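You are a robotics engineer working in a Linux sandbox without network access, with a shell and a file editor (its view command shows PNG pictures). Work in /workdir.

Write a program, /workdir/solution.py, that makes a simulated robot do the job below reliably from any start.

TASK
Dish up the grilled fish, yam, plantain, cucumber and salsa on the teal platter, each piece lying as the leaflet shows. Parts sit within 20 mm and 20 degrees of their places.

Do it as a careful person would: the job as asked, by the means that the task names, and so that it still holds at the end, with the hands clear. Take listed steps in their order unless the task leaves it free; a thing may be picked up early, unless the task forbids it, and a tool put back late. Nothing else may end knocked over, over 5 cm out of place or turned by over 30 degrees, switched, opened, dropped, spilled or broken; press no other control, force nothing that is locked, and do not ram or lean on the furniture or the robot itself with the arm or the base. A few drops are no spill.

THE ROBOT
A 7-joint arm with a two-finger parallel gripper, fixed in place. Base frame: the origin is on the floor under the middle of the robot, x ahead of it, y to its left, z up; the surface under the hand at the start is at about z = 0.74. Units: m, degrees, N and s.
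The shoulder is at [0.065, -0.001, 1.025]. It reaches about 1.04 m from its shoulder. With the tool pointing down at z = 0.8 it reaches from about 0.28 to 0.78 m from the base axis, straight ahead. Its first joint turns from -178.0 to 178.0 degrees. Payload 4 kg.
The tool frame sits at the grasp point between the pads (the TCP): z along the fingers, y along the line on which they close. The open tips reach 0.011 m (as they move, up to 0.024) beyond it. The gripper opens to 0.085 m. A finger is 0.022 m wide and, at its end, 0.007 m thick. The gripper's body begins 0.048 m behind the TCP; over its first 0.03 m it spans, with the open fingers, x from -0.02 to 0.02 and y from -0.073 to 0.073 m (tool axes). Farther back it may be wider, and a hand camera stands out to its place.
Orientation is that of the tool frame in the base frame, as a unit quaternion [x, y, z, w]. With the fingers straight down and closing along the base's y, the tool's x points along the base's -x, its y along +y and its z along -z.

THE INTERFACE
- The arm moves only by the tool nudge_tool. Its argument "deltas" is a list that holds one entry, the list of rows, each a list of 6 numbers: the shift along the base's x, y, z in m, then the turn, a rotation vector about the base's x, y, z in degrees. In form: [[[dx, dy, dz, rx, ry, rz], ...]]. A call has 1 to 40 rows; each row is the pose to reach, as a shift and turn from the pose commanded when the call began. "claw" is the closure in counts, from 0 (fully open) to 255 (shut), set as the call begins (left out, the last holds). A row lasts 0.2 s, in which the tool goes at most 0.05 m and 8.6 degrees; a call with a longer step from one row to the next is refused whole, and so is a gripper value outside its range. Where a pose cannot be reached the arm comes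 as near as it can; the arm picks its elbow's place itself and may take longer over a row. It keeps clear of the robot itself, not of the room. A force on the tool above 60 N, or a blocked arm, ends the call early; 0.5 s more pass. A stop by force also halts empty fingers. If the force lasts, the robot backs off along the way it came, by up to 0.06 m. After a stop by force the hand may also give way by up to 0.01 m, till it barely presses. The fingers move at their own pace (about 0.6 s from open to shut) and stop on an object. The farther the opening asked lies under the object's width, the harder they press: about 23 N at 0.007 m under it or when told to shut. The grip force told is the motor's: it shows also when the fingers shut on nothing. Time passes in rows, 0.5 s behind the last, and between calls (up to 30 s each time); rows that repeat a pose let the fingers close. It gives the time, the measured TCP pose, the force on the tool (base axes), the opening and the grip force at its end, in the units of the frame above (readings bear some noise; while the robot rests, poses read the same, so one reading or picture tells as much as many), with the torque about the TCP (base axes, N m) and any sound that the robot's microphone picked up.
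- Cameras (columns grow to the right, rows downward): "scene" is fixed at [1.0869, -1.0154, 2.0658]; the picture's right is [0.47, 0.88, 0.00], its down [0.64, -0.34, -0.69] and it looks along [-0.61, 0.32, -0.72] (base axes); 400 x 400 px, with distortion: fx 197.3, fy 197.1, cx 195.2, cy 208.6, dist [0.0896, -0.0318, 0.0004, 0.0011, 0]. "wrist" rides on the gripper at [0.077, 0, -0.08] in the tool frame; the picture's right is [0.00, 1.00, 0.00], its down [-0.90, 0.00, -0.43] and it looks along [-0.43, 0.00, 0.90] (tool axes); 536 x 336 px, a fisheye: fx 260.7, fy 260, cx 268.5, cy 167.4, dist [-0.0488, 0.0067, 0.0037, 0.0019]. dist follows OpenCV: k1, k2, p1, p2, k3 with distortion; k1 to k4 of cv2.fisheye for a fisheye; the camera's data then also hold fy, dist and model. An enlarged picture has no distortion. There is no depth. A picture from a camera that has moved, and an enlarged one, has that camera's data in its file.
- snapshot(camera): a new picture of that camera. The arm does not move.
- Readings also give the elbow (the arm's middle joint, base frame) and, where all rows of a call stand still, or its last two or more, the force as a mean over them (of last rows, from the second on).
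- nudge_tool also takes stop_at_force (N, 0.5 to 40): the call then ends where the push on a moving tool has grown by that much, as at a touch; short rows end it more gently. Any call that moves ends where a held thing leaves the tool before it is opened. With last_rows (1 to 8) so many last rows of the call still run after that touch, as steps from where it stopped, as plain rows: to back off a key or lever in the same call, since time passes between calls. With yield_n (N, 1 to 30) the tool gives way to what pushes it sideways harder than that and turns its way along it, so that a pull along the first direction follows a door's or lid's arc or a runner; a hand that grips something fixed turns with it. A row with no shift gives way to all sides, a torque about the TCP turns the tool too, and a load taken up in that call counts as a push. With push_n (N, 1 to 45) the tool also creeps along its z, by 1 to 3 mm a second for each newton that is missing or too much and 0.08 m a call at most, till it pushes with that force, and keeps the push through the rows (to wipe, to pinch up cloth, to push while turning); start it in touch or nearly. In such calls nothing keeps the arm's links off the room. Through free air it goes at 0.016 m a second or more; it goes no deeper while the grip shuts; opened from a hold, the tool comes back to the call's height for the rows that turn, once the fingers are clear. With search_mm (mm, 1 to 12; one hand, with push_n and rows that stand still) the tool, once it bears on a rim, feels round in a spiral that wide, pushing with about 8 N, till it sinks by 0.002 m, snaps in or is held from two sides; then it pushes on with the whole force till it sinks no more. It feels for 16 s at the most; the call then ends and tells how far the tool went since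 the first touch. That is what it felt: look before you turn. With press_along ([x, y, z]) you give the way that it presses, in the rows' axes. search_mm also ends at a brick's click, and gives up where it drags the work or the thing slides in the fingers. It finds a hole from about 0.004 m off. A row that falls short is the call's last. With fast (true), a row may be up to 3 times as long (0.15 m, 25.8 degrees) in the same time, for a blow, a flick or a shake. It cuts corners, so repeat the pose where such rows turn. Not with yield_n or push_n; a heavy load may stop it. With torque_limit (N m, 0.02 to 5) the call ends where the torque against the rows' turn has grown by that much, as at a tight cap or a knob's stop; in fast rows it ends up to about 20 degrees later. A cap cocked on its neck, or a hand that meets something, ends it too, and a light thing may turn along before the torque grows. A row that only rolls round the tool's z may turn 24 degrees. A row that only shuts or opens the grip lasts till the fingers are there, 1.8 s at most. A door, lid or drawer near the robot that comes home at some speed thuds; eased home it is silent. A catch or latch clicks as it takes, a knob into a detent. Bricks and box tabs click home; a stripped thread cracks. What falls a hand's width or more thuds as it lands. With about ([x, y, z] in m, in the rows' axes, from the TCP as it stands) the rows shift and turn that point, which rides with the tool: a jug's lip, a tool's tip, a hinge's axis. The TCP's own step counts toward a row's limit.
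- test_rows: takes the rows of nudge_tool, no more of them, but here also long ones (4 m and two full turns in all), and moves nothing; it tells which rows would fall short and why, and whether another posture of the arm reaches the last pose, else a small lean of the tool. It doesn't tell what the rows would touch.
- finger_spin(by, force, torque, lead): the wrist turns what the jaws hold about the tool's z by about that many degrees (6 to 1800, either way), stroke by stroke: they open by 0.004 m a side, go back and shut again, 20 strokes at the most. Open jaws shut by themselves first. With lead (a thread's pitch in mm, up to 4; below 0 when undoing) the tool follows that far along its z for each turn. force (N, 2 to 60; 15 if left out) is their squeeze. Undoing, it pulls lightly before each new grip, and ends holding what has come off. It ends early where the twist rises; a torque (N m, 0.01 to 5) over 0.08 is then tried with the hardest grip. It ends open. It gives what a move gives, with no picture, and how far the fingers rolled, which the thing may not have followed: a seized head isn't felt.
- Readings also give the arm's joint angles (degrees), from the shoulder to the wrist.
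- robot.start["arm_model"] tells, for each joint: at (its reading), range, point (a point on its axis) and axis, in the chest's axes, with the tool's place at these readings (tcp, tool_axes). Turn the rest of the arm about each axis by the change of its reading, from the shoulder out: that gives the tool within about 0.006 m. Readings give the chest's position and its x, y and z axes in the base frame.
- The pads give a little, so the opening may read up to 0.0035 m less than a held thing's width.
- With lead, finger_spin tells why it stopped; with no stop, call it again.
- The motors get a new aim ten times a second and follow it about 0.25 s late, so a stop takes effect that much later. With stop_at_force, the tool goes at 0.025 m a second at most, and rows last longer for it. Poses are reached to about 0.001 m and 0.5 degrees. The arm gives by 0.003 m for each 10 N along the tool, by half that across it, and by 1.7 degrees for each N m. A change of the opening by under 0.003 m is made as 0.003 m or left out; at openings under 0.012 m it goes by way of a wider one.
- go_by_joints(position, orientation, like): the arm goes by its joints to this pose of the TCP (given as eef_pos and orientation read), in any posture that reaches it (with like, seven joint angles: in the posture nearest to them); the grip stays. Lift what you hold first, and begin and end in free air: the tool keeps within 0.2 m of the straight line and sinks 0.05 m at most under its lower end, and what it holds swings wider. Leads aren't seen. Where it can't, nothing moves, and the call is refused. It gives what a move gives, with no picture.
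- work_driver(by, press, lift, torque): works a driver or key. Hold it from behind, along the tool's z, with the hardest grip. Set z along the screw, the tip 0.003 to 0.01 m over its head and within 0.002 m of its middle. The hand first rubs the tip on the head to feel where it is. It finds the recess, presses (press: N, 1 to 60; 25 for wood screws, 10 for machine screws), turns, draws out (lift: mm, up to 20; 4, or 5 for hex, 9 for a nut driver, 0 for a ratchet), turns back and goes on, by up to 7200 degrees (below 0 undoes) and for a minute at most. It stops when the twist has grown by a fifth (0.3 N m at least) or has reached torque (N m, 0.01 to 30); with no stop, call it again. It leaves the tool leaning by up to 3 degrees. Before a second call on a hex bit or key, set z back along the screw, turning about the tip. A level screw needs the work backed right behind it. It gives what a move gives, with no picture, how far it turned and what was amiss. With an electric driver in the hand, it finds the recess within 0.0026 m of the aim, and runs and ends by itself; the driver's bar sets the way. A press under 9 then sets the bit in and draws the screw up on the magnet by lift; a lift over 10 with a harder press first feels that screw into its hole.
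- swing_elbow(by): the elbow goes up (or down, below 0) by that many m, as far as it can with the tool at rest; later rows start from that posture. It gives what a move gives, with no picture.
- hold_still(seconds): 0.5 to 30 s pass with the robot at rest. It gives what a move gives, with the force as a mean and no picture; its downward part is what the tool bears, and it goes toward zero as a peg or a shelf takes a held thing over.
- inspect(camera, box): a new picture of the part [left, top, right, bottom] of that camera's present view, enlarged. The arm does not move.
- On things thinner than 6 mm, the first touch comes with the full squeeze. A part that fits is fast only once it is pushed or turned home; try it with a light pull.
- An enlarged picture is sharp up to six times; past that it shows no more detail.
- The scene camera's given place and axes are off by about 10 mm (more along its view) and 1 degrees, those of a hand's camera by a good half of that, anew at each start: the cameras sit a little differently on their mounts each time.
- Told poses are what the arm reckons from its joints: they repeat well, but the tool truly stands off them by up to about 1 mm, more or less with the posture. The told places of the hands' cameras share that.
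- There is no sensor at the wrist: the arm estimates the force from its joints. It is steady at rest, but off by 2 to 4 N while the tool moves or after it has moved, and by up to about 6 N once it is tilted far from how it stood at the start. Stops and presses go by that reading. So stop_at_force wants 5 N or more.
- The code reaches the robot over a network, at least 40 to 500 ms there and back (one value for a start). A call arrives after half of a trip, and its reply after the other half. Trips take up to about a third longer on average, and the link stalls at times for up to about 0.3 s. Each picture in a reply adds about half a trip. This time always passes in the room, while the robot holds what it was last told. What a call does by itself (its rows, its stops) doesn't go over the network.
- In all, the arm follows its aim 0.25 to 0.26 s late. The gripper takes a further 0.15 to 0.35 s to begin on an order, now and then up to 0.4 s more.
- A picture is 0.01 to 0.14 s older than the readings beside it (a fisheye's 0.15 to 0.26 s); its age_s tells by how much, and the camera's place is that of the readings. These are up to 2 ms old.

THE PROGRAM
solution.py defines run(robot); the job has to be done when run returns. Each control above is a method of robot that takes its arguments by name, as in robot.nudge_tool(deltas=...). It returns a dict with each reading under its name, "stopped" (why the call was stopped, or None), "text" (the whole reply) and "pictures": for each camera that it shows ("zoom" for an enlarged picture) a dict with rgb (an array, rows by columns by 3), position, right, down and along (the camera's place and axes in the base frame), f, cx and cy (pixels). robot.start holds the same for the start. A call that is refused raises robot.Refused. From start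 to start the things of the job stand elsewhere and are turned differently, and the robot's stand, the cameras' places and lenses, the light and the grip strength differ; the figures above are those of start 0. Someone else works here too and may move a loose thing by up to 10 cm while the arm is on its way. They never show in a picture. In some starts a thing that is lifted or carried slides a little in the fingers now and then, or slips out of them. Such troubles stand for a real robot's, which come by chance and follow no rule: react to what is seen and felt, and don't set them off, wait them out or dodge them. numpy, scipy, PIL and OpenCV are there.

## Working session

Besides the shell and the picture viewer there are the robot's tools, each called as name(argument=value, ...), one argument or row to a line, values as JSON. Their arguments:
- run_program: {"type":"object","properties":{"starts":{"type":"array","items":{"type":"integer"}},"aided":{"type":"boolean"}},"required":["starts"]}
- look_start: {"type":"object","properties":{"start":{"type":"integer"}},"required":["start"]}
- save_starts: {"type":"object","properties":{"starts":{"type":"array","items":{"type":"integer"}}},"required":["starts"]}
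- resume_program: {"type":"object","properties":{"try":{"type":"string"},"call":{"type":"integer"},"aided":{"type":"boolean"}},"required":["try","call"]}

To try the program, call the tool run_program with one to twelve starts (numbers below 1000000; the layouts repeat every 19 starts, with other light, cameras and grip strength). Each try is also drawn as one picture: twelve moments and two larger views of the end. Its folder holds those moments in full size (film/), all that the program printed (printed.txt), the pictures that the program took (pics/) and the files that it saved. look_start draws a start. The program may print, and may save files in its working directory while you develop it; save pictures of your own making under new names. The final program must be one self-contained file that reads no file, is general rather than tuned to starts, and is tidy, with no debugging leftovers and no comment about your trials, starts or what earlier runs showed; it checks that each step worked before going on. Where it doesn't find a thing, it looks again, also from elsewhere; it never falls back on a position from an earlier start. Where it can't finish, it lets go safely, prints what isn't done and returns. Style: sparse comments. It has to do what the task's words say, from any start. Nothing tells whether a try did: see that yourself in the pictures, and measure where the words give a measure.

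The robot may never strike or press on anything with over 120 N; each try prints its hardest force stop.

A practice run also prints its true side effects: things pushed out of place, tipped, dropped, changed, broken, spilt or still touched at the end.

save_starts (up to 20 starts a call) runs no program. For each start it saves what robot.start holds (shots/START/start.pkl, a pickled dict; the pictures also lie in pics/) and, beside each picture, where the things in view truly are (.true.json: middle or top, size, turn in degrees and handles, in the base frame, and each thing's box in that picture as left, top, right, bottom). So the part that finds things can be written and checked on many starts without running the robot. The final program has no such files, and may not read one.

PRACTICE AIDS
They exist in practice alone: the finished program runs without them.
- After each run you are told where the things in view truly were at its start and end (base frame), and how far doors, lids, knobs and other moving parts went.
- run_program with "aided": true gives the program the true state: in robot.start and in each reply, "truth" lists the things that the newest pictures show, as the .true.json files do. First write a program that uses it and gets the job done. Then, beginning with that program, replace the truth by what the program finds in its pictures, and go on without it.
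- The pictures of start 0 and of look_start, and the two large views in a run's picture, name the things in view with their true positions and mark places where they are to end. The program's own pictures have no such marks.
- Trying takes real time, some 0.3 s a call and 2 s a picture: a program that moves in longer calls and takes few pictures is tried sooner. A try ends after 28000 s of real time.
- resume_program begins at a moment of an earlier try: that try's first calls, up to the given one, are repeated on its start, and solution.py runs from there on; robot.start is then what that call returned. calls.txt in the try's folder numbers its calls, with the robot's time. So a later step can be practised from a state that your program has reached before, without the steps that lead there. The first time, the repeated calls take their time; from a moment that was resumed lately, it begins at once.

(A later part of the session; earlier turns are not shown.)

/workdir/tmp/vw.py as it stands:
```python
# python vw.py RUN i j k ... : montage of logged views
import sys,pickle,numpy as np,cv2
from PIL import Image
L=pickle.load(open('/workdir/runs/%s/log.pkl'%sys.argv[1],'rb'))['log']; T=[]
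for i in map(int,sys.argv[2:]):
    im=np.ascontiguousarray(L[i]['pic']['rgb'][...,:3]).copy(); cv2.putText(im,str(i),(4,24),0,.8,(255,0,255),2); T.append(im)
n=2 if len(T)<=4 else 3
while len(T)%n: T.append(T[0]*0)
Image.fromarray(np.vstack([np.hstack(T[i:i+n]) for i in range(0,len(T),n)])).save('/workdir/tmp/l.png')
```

run_program(
  starts=[15,16],
  aided=true,
)

```text
start 15: the program ran to its end; ended at 1612 s after 453 calls; force stops 0; side effects: none; picture: runs/045_start15/film.png
truly, at the start (base frame, m): teal platter middle [0.498, 0.221, 0.749], turned -44.0 degrees; grilled fish middle [0.789, 0.059, 0.755], turned -45.0 degrees; grilled fish middle [0.733, 0.003, 0.755], turned -45.0 degrees; yam slice middle [0.366, 0.61, 0.749], turned -75.0 degrees; yam slice middle [0.197, 0.597, 0.753], turned -16.0 degrees; yam slice middle [0.164, 0.48, 0.753], turned 173.0 degrees; yam slice middle [0.229, 0.519, 0.753], turned 44.0 degrees; plantain slice middle [0.203, 0.392, 0.752], turned 134.0 degrees; plantain slice middle [0.247, 0.435, 0.752], turned 134.0 degrees; plantain slice middle [0.292, 0.478, 0.752], turned 134.0 degrees; plantain slice middle [0.267, 0.358, 0.752], turned 44.0 degrees; plantain slice middle [0.186, 0.277, 0.748], turned 125.0 degrees; cucumber slice middle [0.673, -0.129, 0.752], turned -45.0 degrees; salsa pot middle [0.626, -0.072, 0.765], turned 98.0 degrees; white tray middle [0.223, 0.461, 0.746], turned 44.0 degrees; fish platter leaflet middle [0.684, 0.431, 0.873], turned -46.0 degrees
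truly, at the end (base frame, m): teal platter middle [0.504, 0.217, 0.749], turned -43.0 degrees; grilled fish middle [0.434, 0.232, 0.757], turned -42.0 degrees; grilled fish middle [0.486, 0.287, 0.757], turned -44.0 degrees; yam slice middle [0.59, 0.264, 0.755], turned -89.0 degrees; yam slice middle [0.641, 0.215, 0.755], turned -30.0 degrees; yam slice middle [0.54, 0.314, 0.755], turned 119.0 degrees; yam slice middle [0.49, 0.364, 0.755], turned 29.0 degrees; plantain slice middle [0.354, 0.229, 0.754], turned 9.0 degrees; plantain slice middle [0.44, 0.146, 0.754], turned 10.0 degrees; plantain slice middle [0.397, 0.188, 0.754], turned 9.0 degrees; plantain slice middle [0.474, 0.112, 0.754], turned 10.0 degrees; cucumber slice middle [0.522, 0.137, 0.754], turned 171.0 degrees; cucumber slice middle [0.587, 0.199, 0.754], turned 14.0 degrees; salsa pot middle [0.586, 0.141, 0.767], turned 96.0 degrees; fish platter leaflet middle [0.684, 0.431, 0.873], turned -46.0 degrees
[15] row 18: held thing left tool; [18] row 6: held thing left tool; [29] DROP c z14 T0; [32] DROP c z20 T23; [35] DROP c z14 T0; [38] DROP c z14 T0; [45] DROP p z16 T50; [52] DROP p z17 T14; [59] DROP p z19 T34; [78] DROP p z12 T0; [81] DROP p z17 T18; [84] row 11: held thing left tool; [87] plantain has moved; [90] something lies under fingers at plantain; [93] something lies under fingers at plantain; [97] plantain has moved; [121] All pieces lie on platter as leaflet shows.
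cpu 845 takes 31 TRUE f5/-1 f3/1 s0 c8 c2 p0/0 p1/0 p2/1 p10/1 p68/1 y7 y6 y5 y5

start 16: the program ran to its end; ended at 2601 s after 1041 calls; force stops 0; side effects: none; picture: runs/045_start16/film.png
truly, at the start (base frame, m): teal platter middle [0.485, 0.304, 0.749], turned -42.0 degrees; grilled fish middle [0.781, 0.136, 0.755], turned -42.0 degrees; grilled fish middle [0.727, 0.077, 0.755], turned -42.0 degrees; yam slice middle [0.337, 0.585, 0.753], turned -43.0 degrees; yam slice middle [0.446, 0.678, 0.749], turned 143.0 degrees; yam slice middle [0.328, 0.7, 0.749], turned 113.0 degrees; yam slice middle [0.266, 0.766, 0.749], turned 127.0 degrees; plantain slice middle [0.184, 0.536, 0.752], turned 45.0 degrees; plantain slice middle [0.124, 0.405, 0.748], turned -62.0 degrees; plantain slice middle [0.272, 0.448, 0.752], turned 45.0 degrees; plantain slice middle [0.151, 0.472, 0.752], turned -45.0 degrees; plantain slice middle [0.215, 0.39, 0.752], turned 142.0 degrees; cucumber slice middle [0.746, -0.029, 0.752], turned 15.0 degrees; cucumber slice middle [0.693, 0.005, 0.752], turned -88.0 degrees; salsa pot middle [0.58, 0.026, 0.765], turned 78.0 degrees; fish platter leaflet middle [0.718, 0.467, 0.873], turned -49.0 degrees
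truly, at the end (base frame, m): teal platter middle [0.485, 0.304, 0.749], turned -42.0 degrees; grilled fish middle [0.412, 0.315, 0.757], turned -41.0 degrees; grilled fish middle [0.463, 0.372, 0.757], turned -42.0 degrees; yam slice middle [0.335, 0.59, 0.753], turned -45.0 degrees; yam slice middle [0.446, 0.678, 0.749], turned 143.0 degrees; yam slice middle [0.329, 0.701, 0.749], turned 113.0 degrees; yam slice middle [0.266, 0.766, 0.749], turned 127.0 degrees; plantain slice middle [0.279, 0.384, 0.755], turned 45.0 degrees; plantain slice middle [0.124, 0.405, 0.748], turned -62.0 degrees; plantain slice middle [0.273, 0.437, 0.752], turned 24.0 degrees; plantain slice middle [0.144, 0.483, 0.752], turned -47.0 degrees; plantain slice middle [0.206, 0.399, 0.752], turned 140.0 degrees; cucumber slice middle [0.502, 0.223, 0.754], turned 40.0 degrees; cucumber slice middle [0.565, 0.293, 0.754], turned -136.0 degrees; salsa pot middle [0.567, 0.228, 0.767], turned 76.0 degrees; white tray middle [0.248, 0.526, 0.746], turned -47.0 degrees
e)
    ~~~~~~~~~^^^^^^^^^^^^^
  File "solution.py", line 1338, in fill
    self.advance(kind, place)
    ~~~~~~~~~~~~^^^^^^^^^^^^^
  File "solution.py", line 1313, in advance
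    return self.push(piece)
           ~~~~~~~~~^^^^^^^
  File "solution.py", line 1392, in g
    r=f(self,*a,**k)
  File "solution.py", line 1223, in push
    if piece not in self.look(piece.pose, 0.22):
                    ~~~~~~~~~^^^^^^^^^^^^^^^^^^
  File "solution.py", line 1076, in look
    view = self.view_of(point, distance, heading, lean)
  File "solution.py", line 1072, in view_of
    return self.view_from(hand)
           ~~~~~~~~~~~~~~^^^^^^
  File "solution.py", line 1065, in view_from
    return self.view()
           ~~~~~~~~~^^
  File "solution.py", line 1397, in _view
    if len(_LOG)>_MAXV: raise RuntimeError('too long')
                        ^^^^^^^^^^^^^^^^^^^^^^^^^^^^^^
RuntimeError: too long

[22] DROP c z14 T0; [29] DROP c z14 T0; [36] DROP p z12 T0; [39] DROP p z14 T90; [40] search; [40] push; [42] push; [44] push; [46] push; [48] push; [50] push; [52] push; [54] push; [56] push; [58] push; [60] push; [62] push; [64] push; [66] push; [68] push; [70] push; [72] push; [74] push; [76] push; [78] push; [80] push; [82] push; [84] push; [86] push; [88] push; [90] push; [92] push; [94] push; [96] push; [98] push; [100] push; [102] push; [104] push; [106] push; [108] push; [110] push; [112] push; [114] push; [116] push; [118] push; [120] push; [122] push; [124] push; [126] push; [128] push; [130] push; [132] push; [134] push; [136] push; [138] push; [140] push; [142] push; [144] push; [146] push; [148] push; [150] push; [152] push; [154] push; [156] push; [158] push; [160] push; [162] push; [164] push; [166] push; [168] push; [170] push; [172] push; [174] push; [176] push; [178] push; [181] push; [183] push; [185] push; [187] push; [189] push; [191] push; [193] push; [195] push; [197] push; [199] push; [201] push; [203] push; [205] push; [207] push; [209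] push; [211] push; [213] push; [215] push; [217] push; [219] push; [221] push; [223] push; [225] push; [227] push; [229] push; [231] push; [233] push; [235] push; [237] push; [239] push; [241] push; [243] push; [245] push; [247] push; [249] push; [251] push; [253] push; [255] push; [257] push; [259] push; [261] push
cpu 494 takes 9 TRUE f2/0 f7/1 s2 c2 c2 p90/35T145 p148/35T145 p207/35T145 p266/35T145 p325/35T145 y197 y268 y339 y410
```

```bash
cd /workdir; grep -v "F0\.[0-9] dt\|locate\|elbow" runs/045_start15/dbg.txt | awk '/view 83 /{f=1} f' | cut -c1-190 | head -52; echo; grep -v "F0\.[0-9] dt\|locate\|elbow" runs/045_start16/dbg.txt | awk '/view 39 /{f=1} f' | cut -c1-190 | head -16;  python tmp/vw.py 045_start16 39 40 41 42; cp tmp/l.png tmp/m.png; python tmp/vw.py 045_start15 84 87 90 93 97 120
```

```text
 view 39 n=13 c2 p1/3 f3/-0 p1/0E p1/2 y2 p164/-20 GONE fish[  0.4635   0.3705 318.3196] plantain[  0.1328   0.3963 136.7779]
SEARCH {'fish': 1}
PUSH plantain on edge [ 0.287   0.3766 42.3533]
 view 40 n=13 p2/1 p2/0 p2/0 f3/-0 p1/1E f2/0 GONE plantain[ 0.45    0.3773 22.2871]
 lower True [-0.2065 -0.1057  0.0782] False
 dish white tray 41 0.23 0.65 False
 view 41 n=14 c2 p2/-0 p1/-0 p2/-1 f3/-0 f2/1 p1/-3 p120/22E
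PUSH plantain on edge [ 0.3859  0.4765 45.5293]
 view 42 n=14 f2/0 y3 y4 p135/20E
 lower True [-0.2124  0.3584 -1.0218] False
 dish white tray 43 0.29 0.68 False
 view 43 n=14 c2 p3/4 y2 y4 p136/20E
PUSH plantain on edge [ 0.3987  0.4896 43.9413]
 view 44 n=14 y2 y3 p132/21E
 lower True [ 0.1106  0.0349 -0.3218] False
 view 45 n=14 c2 y2 y3 p127/22E
```

View /workdir/tmp/m.png

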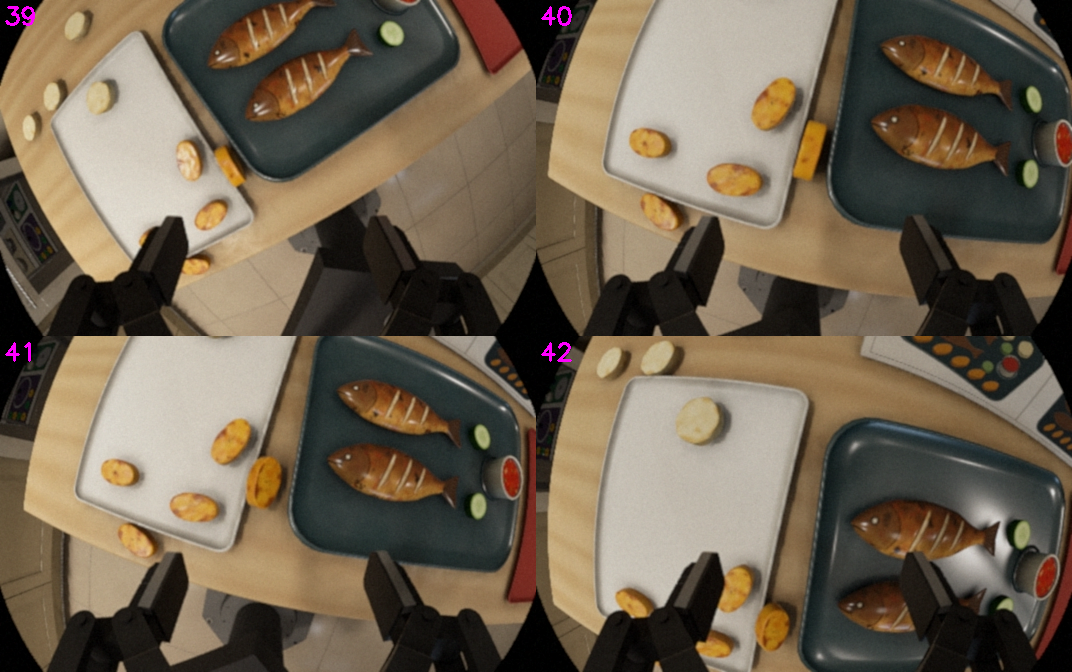

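View /workdir/tmp/l.png

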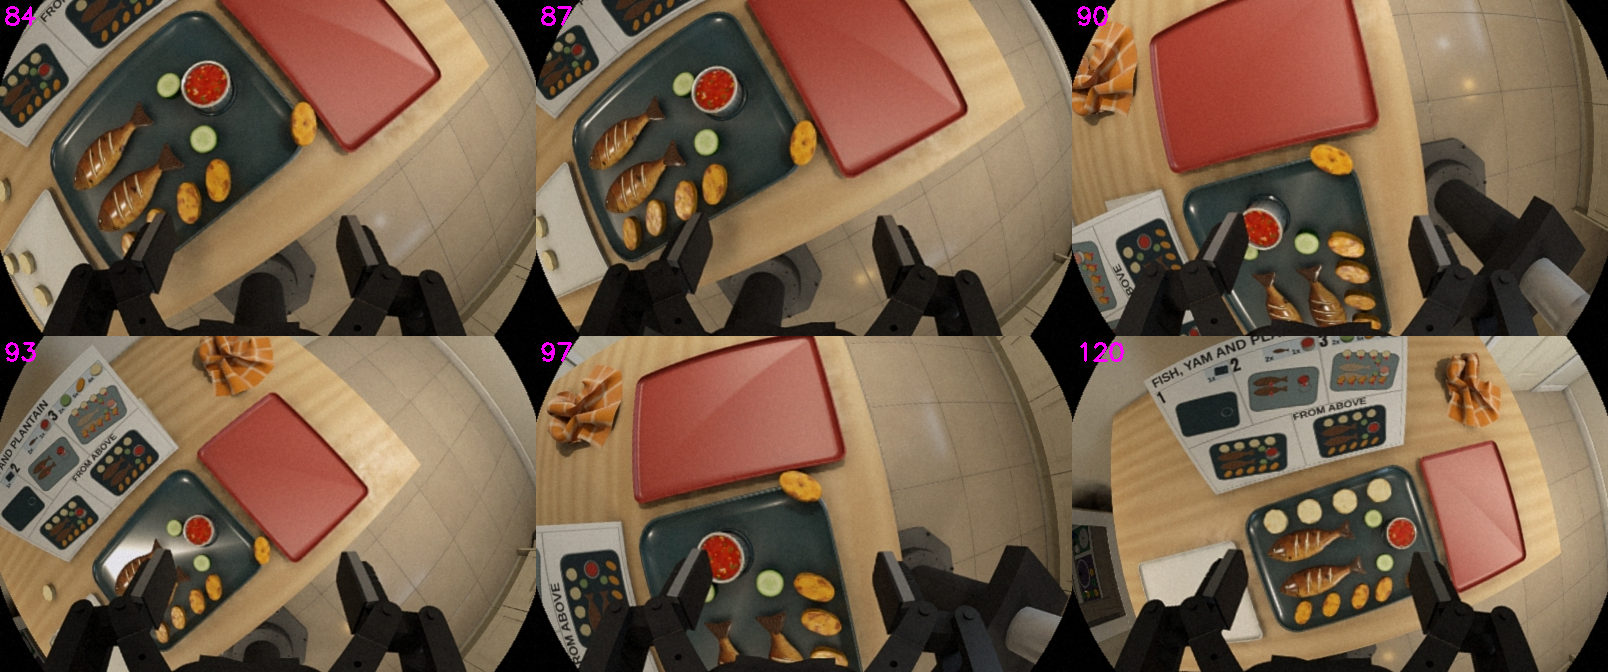

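```bash
cd /workdir; ls; ls src tmp; wc -l src/*; cat tmp/build.sh; cat src/a_model.py src/b_vision.py
```

```text
pics
runs
shots
solution.py
src
start0
tmp
src:
a_model.py
b_vision.py
c_table.py
d_plan.py
e_arm.py
f_job.py

tmp:
build.sh
c.py
cal0.py
cal1.py
cals.pkl
cals7.pkl
collect.py
core.py
data.py
debug.py
det.py
dish.py
drop.py
exp.py
exp_head.py
g.py
g2.py
h.py
h2.py
held.sh
ims.pkl
l.png
leaf.py
lf.py
lfall.py
lib.py
m.png
m.py
med.png
ov.py
p1.py
p2.py
rows.pkl
s.png
show.py
shp.py
sol.py
t.py
tune.py
v0.py
vw.py
w0.png
w1.png
w1.py
w2.py
z.png
  128 src/a_model.py
  279 src/b_vision.py
  198 src/c_table.py
  293 src/d_plan.py
  138 src/e_arm.py
  339 src/f_job.py
 1375 total
#!/bin/sh
cd /workdir; cat src/[a-z]_*.py > solution.py
[ "$1" = final ] || cat tmp/debug.py >> solution.py
[ "$1" = drop ] && cat tmp/drop.py >> solution.py
python -m pyflakes solution.py 2>/dev/null; python -c "import solution"; rm -rf __pycache__; wc -l solution.py
"""Dish up fish, salsa, cucumber, plantain and yam on the teal platter as the leaflet shows.

Lengths are in m and angles in degrees. A pose on the table is (x, y, yaw).
"""
from collections import Counter
from contextlib import suppress
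from dataclasses import dataclass, field, replace
from itertools import product, takewhile

import cv2
import numpy as np
from scipy.optimize import least_squares
from scipy.spatial.transform import Rotation

TABLE_Z = 0.74
RING = (0.1115, 0.0)
RING_RADIUS, POT_RIM_RADIUS = 0.0305, 0.0275

# The leaflet's steps, in the platter's frame: x toward the ring. A fish's x runs from head to tail.
RECIPE = (
    [("fish", (-0.061, y, 0.0)) for y in (0.0385, -0.0385)]
    + [("salsa", (*RING, 0.0))]
    + [("cucumber", (0.066, y, 0.0)) for y in (0.047, -0.047)]
    + [("plantain", (x, -0.095, 52.0)) for x in (-0.118, -0.059, 0.0, 0.059, 0.118)]
    + [("yam", (x, 0.0945, 0.0)) for x in (-0.1065, -0.0355, 0.0355, 0.1065)]
)
NEEDED = Counter(kind for kind, _ in RECIPE)


def wrap(angle, period=360.0):
    return (angle + period / 2) % period - period / 2


def unit(angle):
    return np.stack([np.cos(np.radians(angle)), np.sin(np.radians(angle))], -1)


def turned(points, yaw):
    c, s = unit(yaw)
    return np.asarray(points, float) @ np.array([[c, s], [-s, c]])


def to_world(pose, points):
    return turned(points, pose[2]) + pose[:2]


def to_local(pose, points):
    return turned(np.asarray(points) - pose[:2], -pose[2])


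def at_height(points, z):
    points = np.asarray(points, float)
    return np.concatenate([points, np.broadcast_to(z, points.shape[:-1])[..., None]], -1)


def resampled(corners, spacing):
    loop = np.vstack([corners, corners[:1]])
    along = np.r_[0, np.cumsum(np.linalg.norm(np.diff(loop, axis=0), axis=1))]
    stops = np.linspace(0, along[-1], 4 * int(along[-1] / spacing / 4), endpoint=False)
    return np.c_[np.interp(stops, along, loop[:, 0]), np.interp(stops, along, loop[:, 1])]


def oval(length, width):
    return resampled(unit(np.arange(0, 360, 3)) * [length / 2, width / 2], 0.003)


def rounded_box(length, width, radius, spacing=0.006):
    arcs = [np.sign(unit(a + 45)) * [length / 2 - radius, width / 2 - radius]
            + radius * unit(np.arange(a, a + 91, 10)) for a in (0, 90, 180, 270)]
    return resampled(np.vstack(arcs), spacing)


def fish_outline():
    x = [87.5, 79, 66, 56, 46, 34, 20, 3, -17, -35, -52, -66, -78, -84, -87.5]
    y = [19.5, 18, 11.5, 7.5, 9.5, 15.5, 22, 26.5, 28.5, 27.5, 24, 18.5, 11, 5.5, 0]
    side = np.c_[x, y] / 1000
    return resampled(np.vstack([side, side[-2::-1] * [1, -1], [[0.083, 0]]]), 0.004)


def normals(outline):
    tangent = np.roll(outline, -1, 0) - np.roll(outline, 1, 0)
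    return tangent[:, ::-1] * [1, -1] / np.linalg.norm(tangent, axis=1, keepdims=True)


@dataclass
class Shape:
    outline: np.ndarray
    height: float
    edge_z: float          # height of the outline that the camera sees
    period: float          # turn after which it looks the same; 0 if round
    floor: float = 0.0     # dishes: height of the floor
    wall: float = 0.0      # dishes: how far the wall slopes inward
    least: float = 0.0     # food: the edge score that it takes to believe in a new piece
    width: float = 0.0     # food: between the pads
    squeeze: float = 0.0035  # food: how far under that width the fingers are sent
    tender: bool = False   # food: takes only the lightest grip
    grip_x: float = 0.0
    tip_z: float = 0.004   # food: height of the fingertips in the grip


FOOD = {
    "fish": Shape(fish_outline(), 0.023, 0.010, 360, least=0.55, width=0.056, squeeze=0.0023, tender=True,
                  grip_x=-0.015, tip_z=0.002),
    "salsa": Shape(oval(0.058, 0.058), 0.042, 0.0405, 0, least=0.48, width=0.0575, tip_z=0.019),
    "cucumber": Shape(oval(0.034, 0.034), 0.016, 0.016, 0, least=0.55, width=0.034, squeeze=0.0045),
    "plantain": Shape(oval(0.052, 0.029), 0.017, 0.016, 180, least=0.55, width=0.029),
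    "yam": Shape(oval(0.046, 0.046), 0.018, 0.017, 0, least=0.48, width=0.046),
    "cucumber on edge": Shape(rounded_box(0.034, 0.016, 0.001, 0.002), 0.034, 0.026, 180, least=0.6),
    "plantain on edge": Shape(rounded_box(0.052, 0.017, 0.001, 0.002), 0.029, 0.022, 180, least=0.6),
    "yam on edge": Shape(rounded_box(0.046, 0.018, 0.001, 0.002), 0.046, 0.035, 180, least=0.6),
}
ON_EDGE = " on edge"
DISHES = {
    "platter": Shape(rounded_box(0.358, 0.268, 0.042), 0.018, 0.016, 180, floor=0.006, wall=0.009),
    "white tray": Shape(rounded_box(0.225, 0.310, 0.018), 0.013, 0.012, 180, floor=0.004),
    "red tray": Shape(rounded_box(0.225, 0.310, 0.018), 0.013, 0.012, 180, floor=0.004),
}
SHAPES = {**FOOD, **DISHES}

# The leaflet stands on its front edge, which gives its pose, and leans back toward +y.
LEAFLET_HALF, LEAFLET_DEPTH, LEAFLET_HEIGHT, LEAFLET_SLOPE = 0.21, 0.193, 0.265, 1.8


def inside(outline, point):
    """Distance of the point from the outline, positive within."""
    return cv2.pointPolygonTest(outline.astype(np.float32), tuple(map(float, point)), True)


# ---------------------------------------------------------------- seeing

def tip_reach(opening):
    """How far the fingertips stand beyond the TCP."""
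    return np.sqrt(0.057 ** 2 - (opening / 2 - 0.005) ** 2) - 0.032


def sample(image, pixels):
    flat = pixels.reshape(-1, pixels.shape[-2], 2).astype(np.float32)
    found = cv2.remap(image, flat, None, cv2.INTER_LINEAR)
    return found.reshape(pixels.shape[:-1] + image.shape[2:])


class View:
    """A picture of the hand's camera. The mount corrects its told place: shift and turn."""

    def __init__(self, picture, reading, mount):
        self.picture = picture
        self.rgb = np.ascontiguousarray(picture["rgb"][..., :3])
        self.tool_at = np.array(reading["eef_pos"])
        self.tool_axes = Rotation.from_quat(reading["orientation"]).as_matrix()
        self.opening = reading["gripper_width"]
        self.aim(mount)

    def aim(self, mount):
        told = np.array([self.picture[axis] for axis in ("right", "down", "along")])
        self.origin = self.picture["position"] + mount[:3] @ told
        self.axes = Rotation.from_rotvec(mount[3:6]).as_matrix() @ told

    def grain(self, z):
        """Size of a pixel at this height under the camera."""
        return abs(self.origin[2] - z) / self.picture["f"]

    def project(self, points):
        lens = self.picture
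        ray = (points - self.origin) @ self.axes.T
        across = np.hypot(ray[..., 0], ray[..., 1]) + 1e-12
        angle = np.minimum(np.arctan2(across, ray[..., 2]), 1.4)
        bent = angle * np.polyval([*lens["dist"][::-1], 1], angle ** 2) / across
        return ray[..., :2] * bent[..., None] * [lens["f"], lens["fy"]] + [lens["cx"], lens["cy"]]

    def sees(self, points, pixels=None):
        """Which points lie in the picture and not behind the gripper."""
        pixels = self.project(points) if pixels is None else pixels
        rows, columns = self.rgb.shape[:2]
        x, y = pixels[..., 0] - columns / 2, pixels[..., 1] - rows / 2
        seen = (np.hypot(x, y) < columns / 2 - 8) & (np.abs(y) < rows / 2 - 3)
        eye = (self.origin - self.tool_at) @ self.tool_axes
        ray = (points - self.origin) @ self.tool_axes
        for face in (0.013, 0.007, 0.0, -0.006, -0.012):
            scale = (face - eye[0]) / np.minimum(ray[..., 0], -1e-6)
            side = np.abs(eye[1] + scale * ray[..., 1]) - self.opening / 2
            behind = tip_reach(self.opening) - eye[2] - scale * ray[..., 2]
            finger = (behind > -0.003) & (side > -0.003) & (side < 0.013 + 0.4 * behind)
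            seen &= ~(finger | (behind > 0.045))
        return seen


class Plan:
    """A square of a level plane as a view shows it, from straight above."""

    def __init__(self, view, centre, half, z, cell):
        steps = np.arange(-round(half / cell), round(half / cell) + 1) * cell
        self.corner, self.cell = np.asarray(centre[:2]) + steps[0], cell
        points = at_height(np.stack(np.meshgrid(steps, steps), -1) + centre[:2], z)
        pixels = view.project(points)
        self.seen = view.sees(points, pixels)
        self.grain = view.grain(z)
        blur = max(0.4, 0.45 * cell / self.grain)
        self.rgb = sample(cv2.GaussianBlur(view.rgb.astype(np.float32), (0, 0), blur), pixels)

    def cells(self, points):
        return (points - self.corner) / self.cell

    def edges(self, lightness, faint):
        """Edge strength (0 to 1) times the doubled direction, as two channels."""
        spread = max(0.0009, 0.55 * self.grain)
        lab = cv2.cvtColor(self.rgb / 255, cv2.COLOR_RGB2Lab) * np.float32([lightness, 1, 1])
        lab = cv2.GaussianBlur(lab, (0, 0), spread / self.cell) * (spread / self.cell / 8)
        gx, gy = cv2.Sobel(lab, -1, 1, 0), cv2.Sobel(lab, -1, 0, 1)
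        xx, yy, xy = (gx * gx).sum(2), (gy * gy).sum(2), (gx * gy).sum(2)
        strength = np.sqrt(xx + yy) + 1e-6
        crest = np.maximum(strength - 0.8 * cv2.GaussianBlur(strength, (0, 0), 0.003 / self.cell), 0)
        crest *= cv2.erode(self.seen.astype(np.uint8), np.ones((3, 3)))
        return np.dstack([xx - yy, 2 * xy]) * (crest / (crest + faint) / strength ** 2)[..., None]


def tints(rgb):
    """Redness, yellowness and brightness."""
    logs = np.log(rgb + 8)
    return logs[..., 0] - logs[..., 1], logs[..., 1] - logs[..., 2], rgb.max(-1)


def doubled(directions):
    x, y = directions[..., 0], directions[..., 1]
    return np.stack([x * x - y * y, 2 * x * y], -1)


def fit_outline(view, kind, pose, base, spans):
    """Lay a shape that stands at height base onto the edges near pose.

    Gives the pose, how well the edges follow it (0 to 1) and the share of it that is in view.
    """
    shape, pose = SHAPES[kind], np.array(pose, float)
    z = base + shape.edge_z
    size = np.linalg.norm(shape.outline, axis=1).max()
    dish = kind in DISHES
    plan = Plan(view, pose, size + 1.5 * spans[0] + 0.02, z, 0.0015 if dish else 0.001)
    edges = plan.edges(0, 0.5) if dish else plan.edges(0.6, 0.3)
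    points, outward = shape.outline, normals(shape.outline)
    shift = np.zeros_like(points)
    if kind == "salsa":
        points, outward = np.vstack([points, 0.87 * points]), np.vstack([outward, outward])
        shift = np.zeros_like(points)
    elif kind in ("plantain", "yam"):
        # The foot shows on the side that faces the camera.
        toward = (view.origin[:2] - pose[:2]) * (shape.edge_z - 0.001) / (view.origin[2] - base)
        near = turned(outward, pose[2]) @ toward > 0.3 * np.linalg.norm(toward)
        points, outward = np.vstack([points, points[near]]), np.vstack([outward, outward[near]])
        shift = np.vstack([shift, np.tile(toward, (near.sum(), 1))])
    seen = view.sees(at_height(to_world(pose, points) + shift, z))
    if seen.mean() < 0.1:
        return pose, 0.0, seen.mean()
    points, outward, shift = points[seen], outward[seen], shift[seen]
    grid = np.linspace(-1, 1, 9)
    moves = np.stack(np.meshgrid(grid, grid), -1).reshape(-1, 2)
    first = pose.copy()
    for span in spans:
        trials = []
        for turn in grid * np.degrees(span / size) if shape.period else [0.0]:
            places = pose[:2] + span * moves
            cells = plan.cells(turned(points, pose[2] + turn) + shift + places[:, None])
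            match = (sample(edges, cells) * doubled(turned(outward, pose[2] + turn))).sum(-1).mean(-1)
            merit = match - 2 * np.linalg.norm(places - first[:2], axis=1) * dish
            best = np.argmax(merit)
            trials.append((merit[best], match[best], *places[best], pose[2] + turn))
        _, score, *pose = max(trials)
        pose = np.array(pose)
    if kind == "salsa":
        centre, contrast = fit_circle(view, pose, POT_RIM_RADIUS, z, 0.004)
        if contrast > 0.4:
            pose[:2] = centre
    return pose, score, seen.mean()


def end_for_end(fish):
    """The pose of a fish with its body in the same place and its head at the other end."""
    return np.r_[to_world(fish, [-0.035, 0]), fish[2] + 180]


def colour_of(view, kind, pose, base):
    """Median tints within a piece."""
    shape = FOOD[kind]
    within = np.vstack([shape.outline * share for share in (0.25, 0.45, 0.65)])
    points = at_height(to_world(pose, within), base + shape.edge_z)
    return np.median(tints(np.float32(sample(view.rgb, view.project(points)[None])[0])), axis=1)


def could_be(kind, red, yellow, bright):
    glare = bright > 222
    if kind == "fish":
        return (red > 0.15 - 0.1 * glare) & (red < 0.65) & (yellow > 0.2 - 0.12 * glare) & (bright > 45)
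    if kind == "salsa":
        return (red > 0.25 - 0.15 * glare) & (bright > 70)
    if kind == "cucumber on edge":
        return (red < 0.03) & (yellow > 0.05) & (bright < 110)
    if kind == "cucumber":
        return (red < 0.07) & (yellow - red > 0.02 - 0.04 * glare) & (bright > 100)
    if kind.startswith("plantain"):
        return (red < 0.6) & (yellow > 0.25 - 0.19 * glare) & (bright > 100)
    return (red > -0.1) & (red < 0.18) & (yellow > 0.04 - 0.05 * glare) & (yellow < 0.48) & (bright > 110)


def stamp(points, values, radius):
    """A correlation kernel with these values at these cells."""
    kernel = np.zeros((2 * radius + 1, 2 * radius + 1), np.float32)
    cells = np.round(points).astype(int) + radius
    np.add.at(kernel, (cells[:, 1], cells[:, 0]), values)
    return kernel


def correlate(image, kernel):
    return cv2.filter2D(np.float32(image), -1, kernel, borderType=cv2.BORDER_CONSTANT)


def candidates(view, kind, centre, half, base):
    """Rough poses at which edges and colour suggest a piece of this kind."""
    shape = FOOD[kind]
    cell = 0.003 if kind == "fish" else 0.002
    plan = Plan(view, centre, half, base + shape.edge_z, cell)
    edges = plan.edges(0.6, 0.3)
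    colour = could_be(kind, *tints(plan.rgb)) & plan.seen
    colour = cv2.blur(np.float32(colour), (round(0.02 / cell),) * 2) > 0.45
    radius = int(np.linalg.norm(shape.outline, axis=1).max() / cell) + 2
    yaws = np.arange(0, shape.period or 1, 6 if kind == "fish" else 15)
    scores = []
    for yaw in yaws:
        cells = turned(shape.outline, yaw) / cell
        weights = doubled(turned(normals(shape.outline), yaw)) / len(cells)
        scores.append(sum(correlate(edges[..., i], stamp(cells, weights[:, i], radius)) for i in (0, 1)))
    best = np.max(scores, 0) * colour
    peaks = np.argwhere((best == cv2.dilate(best, np.ones((11, 11)))) & (best > 0.2))
    peaks = sorted(map(tuple, peaks), key=lambda peak: -best[peak])[:14]
    return [np.r_[plan.corner + cell * np.array(peak[::-1]), yaws[np.argmax([s[peak] for s in scores])]]
            for peak in peaks]


def dish_colour(kind, red, yellow, bright):
    if kind == "platter":
        return (red < 0.03) & (yellow < 0.17) & (bright < 175)
    if kind == "white tray":
        return (red < 0.12) & (yellow < 0.19) & (bright > 125)
    return red - yellow > 0.1


def mosaic(views, z, tests):
    """Join the views into a map of each colour test: 1 where it holds, -1 where not, 0 unseen."""
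    centre = np.mean([view.origin for view in views], axis=0)
    plans = [Plan(view, centre, 0.8, z, 0.004) for view in views]
    count = np.maximum(np.sum([plan.seen for plan in plans], 0), 1)
    colours = [tints(plan.rgb) for plan in plans]
    maps = [sum(plan.seen * (2.0 * test(*colour) - 1) for plan, colour in zip(plans, colours)) / count
            for test in tests]
    return plans[0], maps


def best_pose(plan, parts, yaws):
    """The pose at which the parts (map, points, weight) score most, and that score."""
    radius = int(max(np.linalg.norm(points, axis=1).max() for _, points, _ in parts) / plan.cell) + 2
    found = []
    for yaw in yaws:
        score = sum(correlate(image, stamp(turned(points, yaw) / plan.cell, weight / len(points), radius))
                    for image, points, weight in parts)
        _, top, _, cell = cv2.minMaxLoc(score)
        found.append((top, *(plan.corner + plan.cell * np.array(cell)), yaw))
    score, *pose = max(found)
    return np.array(pose), score


def find_dish(views, kind, table_z):
    shape = DISHES[kind]
    plan, (colour,) = mosaic(views, table_z + shape.edge_z, [lambda *tint: dish_colour(kind, *tint)])
    outward = normals(shape.outline)
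    within = np.vstack([shape.outline - depth * outward for depth in (0.004, 0.01, 0.02, 0.04)])
    around = np.vstack([shape.outline + depth * outward for depth in (0.005, 0.011)])
    return best_pose(plan, [(colour, within, 0.55), (colour, around, -0.45)], np.arange(0, 180, 3))


def patch(x0, x1, y0, y1, spacing=0.005):
    grid = np.meshgrid(np.arange(x0, x1 + 1e-6, spacing), np.arange(y0, y1 + 1e-6, spacing))
    return np.stack(grid, -1).reshape(-1, 2)


def find_leaflet(views, table_z, behind):
    """Look for its pale foot and the two dark pictures over it; it faces away from behind."""
    plan, (grey, dark) = mosaic(views, table_z + 0.006, [lambda red, yellow, _: red + yellow < 0.36,
                                                        lambda _, __, bright: bright < 85])
    half = LEAFLET_HALF
    ends = np.vstack([patch(-half - 0.03, -half - 0.01, 0, 0.015), patch(half + 0.01, half + 0.03, 0, 0.015)])
    pictures = np.vstack([patch(-0.15, -0.04, 0.04, 0.1), patch(0.05, 0.15, 0.03, 0.11)])
    margins = np.vstack([patch(-half, half, 0.003, 0.008), patch(-0.005, 0.015, 0.01, 0.1)])
    parts = [(grey, patch(-half, half, 0.004, 0.02), 0.2), (grey, patch(-half, half, -0.02, -0.008), -0.2),
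             (grey, ends, -0.1), (dark, pictures, 0.3), (dark, margins, -0.2)]
    return best_pose(plan, parts, behind - 90 + np.arange(-60, 61, 2))


def fit_circle(view, centre, radius, z, span):
    """The centre, near this one, around which a thin bright or dark circle stands out most, and how much."""
    centres = centre[:2] + patch(-span, span, -span, span, 0.0005)
    circles = unit(np.arange(0, 360, 6)) * (radius + np.array([-0.004, 0, 0.004]))[:, None, None]
    seen = view.sees(at_height(centre[:2] + circles, z)).all(0)
    if seen.mean() < 0.4:
        return centre[:2], 0.0
    points = at_height(centres[:, None, None] + circles[:, seen], z)
    inner, middle, outer = np.log(sample(np.float32(view.rgb[..., 1]), view.project(points)) + 8).swapaxes(0, 1)
    ridge = np.minimum(middle - inner, middle - outer)
    furrow = np.minimum(inner - middle, outer - middle)
    contrast = np.maximum(np.tanh(3 * ridge).mean(-1), np.tanh(3 * furrow).mean(-1))
    return centres[np.argmax(contrast)], contrast.max()
```

```bash
cd /workdir; cat src/c_table.py
```

```text
# ---------------------------------------------------------------- what is known of the table

@dataclass(eq=False)
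class Piece:
    kind: str
    pose: np.ndarray
    grain: float = np.inf  # size of a pixel in the view that gave the pose
    sightings: list = field(default_factory=list)
    misses: list = field(default_factory=list)  # hand poses that failed to take it
    slack: float = 0.0     # how much narrower it has proved than its kind
    lift: float = 0.0      # how high it has come to lie on something else

    @property
    def astray(self):
        return self.lift > 0 or self.kind not in NEEDED

    def covers(self, point):
        return inside(FOOD[self.kind].outline, to_local(self.pose, point[:2])) > -0.006

    def clashes(self, other):
        """Whether the two can't both be there."""
        stacked = self.kind != other.kind and abs(self.lift - other.lift) > 0.005
        if stacked and np.linalg.norm(self.pose[:2] - other.pose[:2]) > 0.012:
            return False
        return self.covers(other.pose) or other.covers(self.pose)


@dataclass
class Table:
    z: float = TABLE_Z
    mount: np.ndarray = field(default_factory=lambda: np.zeros(6))
    dishes: dict = field(default_factory=dict)
    leaflet: np.ndarray = None
    pieces: list = field(default_factory=list)
    upset: set = field(default_factory=set)  # kinds of which a piece may no longer lie flat

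    def base(self, point):
        """Height of what a piece at this point lies on."""
        return self.z + max([0] + [DISHES[kind].floor for kind, pose in self.dishes.items()
                                   if inside(DISHES[kind].outline, to_local(pose, point[:2])) > 0])

    def foot(self, piece):
        return self.base(piece.pose) + piece.lift

    def off_dishes(self, point):
        return -max(inside(DISHES[kind].outline, to_local(pose, point[:2])) for kind, pose in self.dishes.items())

    def doubtful(self):
        """The pieces off the dishes that only one view has shown."""
        return [piece for piece in self.pieces if len(piece.sightings) == 1 and self.off_dishes(piece.pose) > 0]

    def missing(self):
        return NEEDED - Counter(piece.kind.removesuffix(ON_EDGE) for piece in self.pieces)

    def slot(self, place):
        platter = self.dishes["platter"]
        return np.r_[to_world(platter, place[:2]), platter[2] + place[2]]

    def obstacles(self, without=None):
        """Points on everything that stands up from the table."""
        clouds = [np.zeros((0, 3))]
        for piece in self.pieces:
            if piece is not without:
                shape, base = FOOD[piece.kind], self.foot(piece)
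                for share, z in ((1, shape.edge_z / 2), (1, shape.edge_z), (0.8, shape.height), (0.4, shape.height)):
                    clouds.append(at_height(to_world(piece.pose, share * shape.outline), base + z))
        for kind, pose in self.dishes.items():
            shape = DISHES[kind]
            halfway = (shape.height + shape.floor) / 2
            for inset, z in ((0, halfway), (0, shape.height), (0.004, shape.height), (0.004 + shape.wall / 2, halfway)):
                clouds.append(at_height(to_world(pose, shape.outline - inset * normals(shape.outline)), self.z + z))
        if self.leaflet is not None:
            half, margin = LEAFLET_HALF + 0.012, 0.01
            top = patch(-half, half, -margin, LEAFLET_DEPTH + margin, 0.012)
            heights = np.minimum(LEAFLET_SLOPE * (top[:, 1] + margin), LEAFLET_HEIGHT) + margin
            clouds.append(at_height(to_world(self.leaflet, top), self.z + heights))
            ends = np.abs(top[:, 0]) > half - 0.01
            for share in np.arange(0.1, 1, 0.1):
                clouds.append(at_height(to_world(self.leaflet, top[ends]), self.z + share * heights[ends]))
        return np.vstack(clouds)

    def locate(self, kind, views):
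        """Find a dish anew in these views; tells whether it was found."""
        rough, score = find_dish(views, kind, self.z)
        fits = [fit_outline(view, kind, rough, self.z, (0.018, 0.005, 0.0015)) for view in views]
        pose, edges, share = max(fits, key=lambda fit: fit[1] * fit[2] ** 2)
        if score < 0.4 or edges < 0.25 or share < 0.35:
            return False
        if kind in self.dishes:
            pose[2] = self.dishes[kind][2] + wrap(pose[2] - self.dishes[kind][2], 180)
        elif kind == "platter":
            floor = self.z + DISHES[kind].floor
            this, other = [max(fit_circle(view, end, RING_RADIUS, floor, 0.008)[1] for view in views)
                           for end in to_world(pose, [RING, np.negative(RING)])]
            if abs(this - other) < 0.25:
                return False
            pose[2] += 180 * (other > this)
        self.dishes[kind] = pose
        return True

    def shifted(self, kind, view):
        """Whether the view shows that the dish is no longer where it was."""
        _, edges, share = fit_outline(view, kind, self.dishes[kind], self.z, (0.002,))
        return share > 0.3 and edges < 0.15

    def moved(self, piece, view):
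        """Whether the view shows that the piece is no longer where it was."""
        pose, edges, share = fit_outline(view, piece.kind, piece.pose, self.foot(piece), (0.003, 0.001))
        return share > 0.3 and (edges < 0.25 or np.linalg.norm(pose[:2] - piece.pose[:2]) > 0.004)

    def in_sight(self, view, piece):
        shape, pose = FOOD[piece.kind], piece.pose
        z = self.foot(piece) + shape.edge_z
        ray = np.linspace(view.origin, (*pose[:2], z), 40)
        if np.linalg.norm(pose[:2] - view.origin[:2]) > 1.1 * (view.origin[2] - z):
            return False
        if self.leaflet is not None:
            x, y = to_local(self.leaflet, ray[:, :2]).T
            top = self.z + np.minimum(LEAFLET_SLOPE * (y + 0.01), LEAFLET_HEIGHT + 0.01)
            if np.any((np.abs(x) < LEAFLET_HALF + 0.015) & (y < LEAFLET_DEPTH) & (ray[:, 2] < top)):
                return False
        return view.sees(at_height(to_world(pose, shape.outline), z)).mean() > 0.85

    def seeds(self, view):
        """Pieces that this view may show, each with the evidence that it is spared."""
        forms = [(kind, 0, 0) for kind in NEEDED]
        for kind in self.upset & set(self.missing()):
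            forms += [(kind, lift, 0.12) for lift in (0, 0.008, 0.016, 0.024)]
            forms += [(kind + ON_EDGE, 0, 0.12)] if kind + ON_EDGE in FOOD else []
        for kind, lift, credit in forms:
            for pose in candidates(view, kind, view.origin, 1.3 * (view.origin[2] - self.z), self.z + 0.004 + lift):
                yield Piece(kind, pose, lift=lift), credit
        for piece in self.pieces:
            yield piece, 0.12 + 0.05 * piece.astray
            if piece.lift:
                yield replace(piece, lift=0), 0

    def detect(self, view):
        """The pieces that this view shows, the surest first."""
        found = []
        for seed, credit in self.seeds(view):
            kind, base, least = seed.kind, self.foot(seed), FOOD[seed.kind].least
            if not self.in_sight(view, seed) or self.off_dishes(seed.pose) > 0.2 or radius_of(seed.pose) < 0.17:
                continue
            pose, score, _ = fit_outline(view, kind, seed.pose, base, (0.008, 0.003, 0.001))
            if score + credit < least or not could_be(kind, *colour_of(view, kind, pose, base)):
                continue
            if kind != "fish" or score > fit_outline(view, kind, end_for_end(pose), base, (0.008, 0.002))[1]:
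                found.append((score - least - 0.08 * (seed.lift > 0), Piece(kind, pose, view.grain(base), lift=seed.lift)))
        kept = []
        for _, piece in sorted(found, key=lambda item: -item[0]):
            if not any(piece.clashes(other) for other in kept):
                kept.append(piece)
        return kept

    def update(self, view):
        """Bring the pieces in line with a view; gives those that it shows."""
        shown = []
        for seen in self.detect(view):
            same = [piece for piece in self.pieces if piece.kind == seen.kind and piece not in shown
                    and np.linalg.norm(piece.pose[:2] - seen.pose[:2]) < 0.024]
            piece = same[0] if same else seen
            if seen.grain < 1.3 * piece.grain or np.linalg.norm(piece.pose[:2] - seen.pose[:2]) > 0.004:
                piece.pose, piece.grain, piece.lift = seen.pose, seen.grain, seen.lift
            z = self.foot(seen) + FOOD[seen.kind].edge_z
            piece.sightings.append((view, view.project(at_height(seen.pose[:2], z))))
            shown.append(piece)
        self.pieces = shown + [piece for piece in self.pieces if piece not in shown
                               and not self.in_sight(view, piece) and not any(map(piece.clashes, shown))]
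        strays = [piece for piece in self.pieces if piece.astray]
        self.pieces = [piece for piece in self.pieces if not piece.astray]
        for piece in strays:
            if self.missing()[piece.kind.removesuffix(ON_EDGE)]:
                self.pieces.append(piece)
        return [piece for piece in shown if piece in self.pieces]

    def calibrate(self):
        """Find the camera's mount and the table's height at which all sightings of each piece agree."""
        marks = [piece for piece in self.pieces if len(piece.sightings) > 1]
        views = list({id(view): view for piece in marks for view, _ in piece.sightings}.values())
        heights = np.array([self.base(piece.pose) - self.z + FOOD[piece.kind].edge_z for piece in marks])
        scale = np.array([0.005, 0.005, 0.01, 0.01, 0.01, 0.01, 0.001])

        def misfit(values):
            for view in views:
                view.aim(values[:6] * scale[:6])
            points = at_height(values[7:].reshape(-1, 2) / 1000, TABLE_Z + values[6] * scale[6] + heights)
            errors = [view.project(point) - pixel for point, piece in zip(points, marks)
                      for view, pixel in piece.sightings]
            return np.r_[0.5 * values[:7], np.ravel(errors)]

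        guess = np.r_[np.r_[self.mount, self.z - TABLE_Z] / scale, 1000 * np.ravel([p.pose[:2] for p in marks])]
        values = least_squares(misfit, guess, loss="soft_l1", f_scale=0.7, max_nfev=25).x
        misfit(values)
        self.mount, self.z = values[:6] * scale[:6], TABLE_Z + values[6] * scale[6]
        for piece, place in zip(marks, values[7:].reshape(-1, 2)):
            piece.pose[:2] = place / 1000
```

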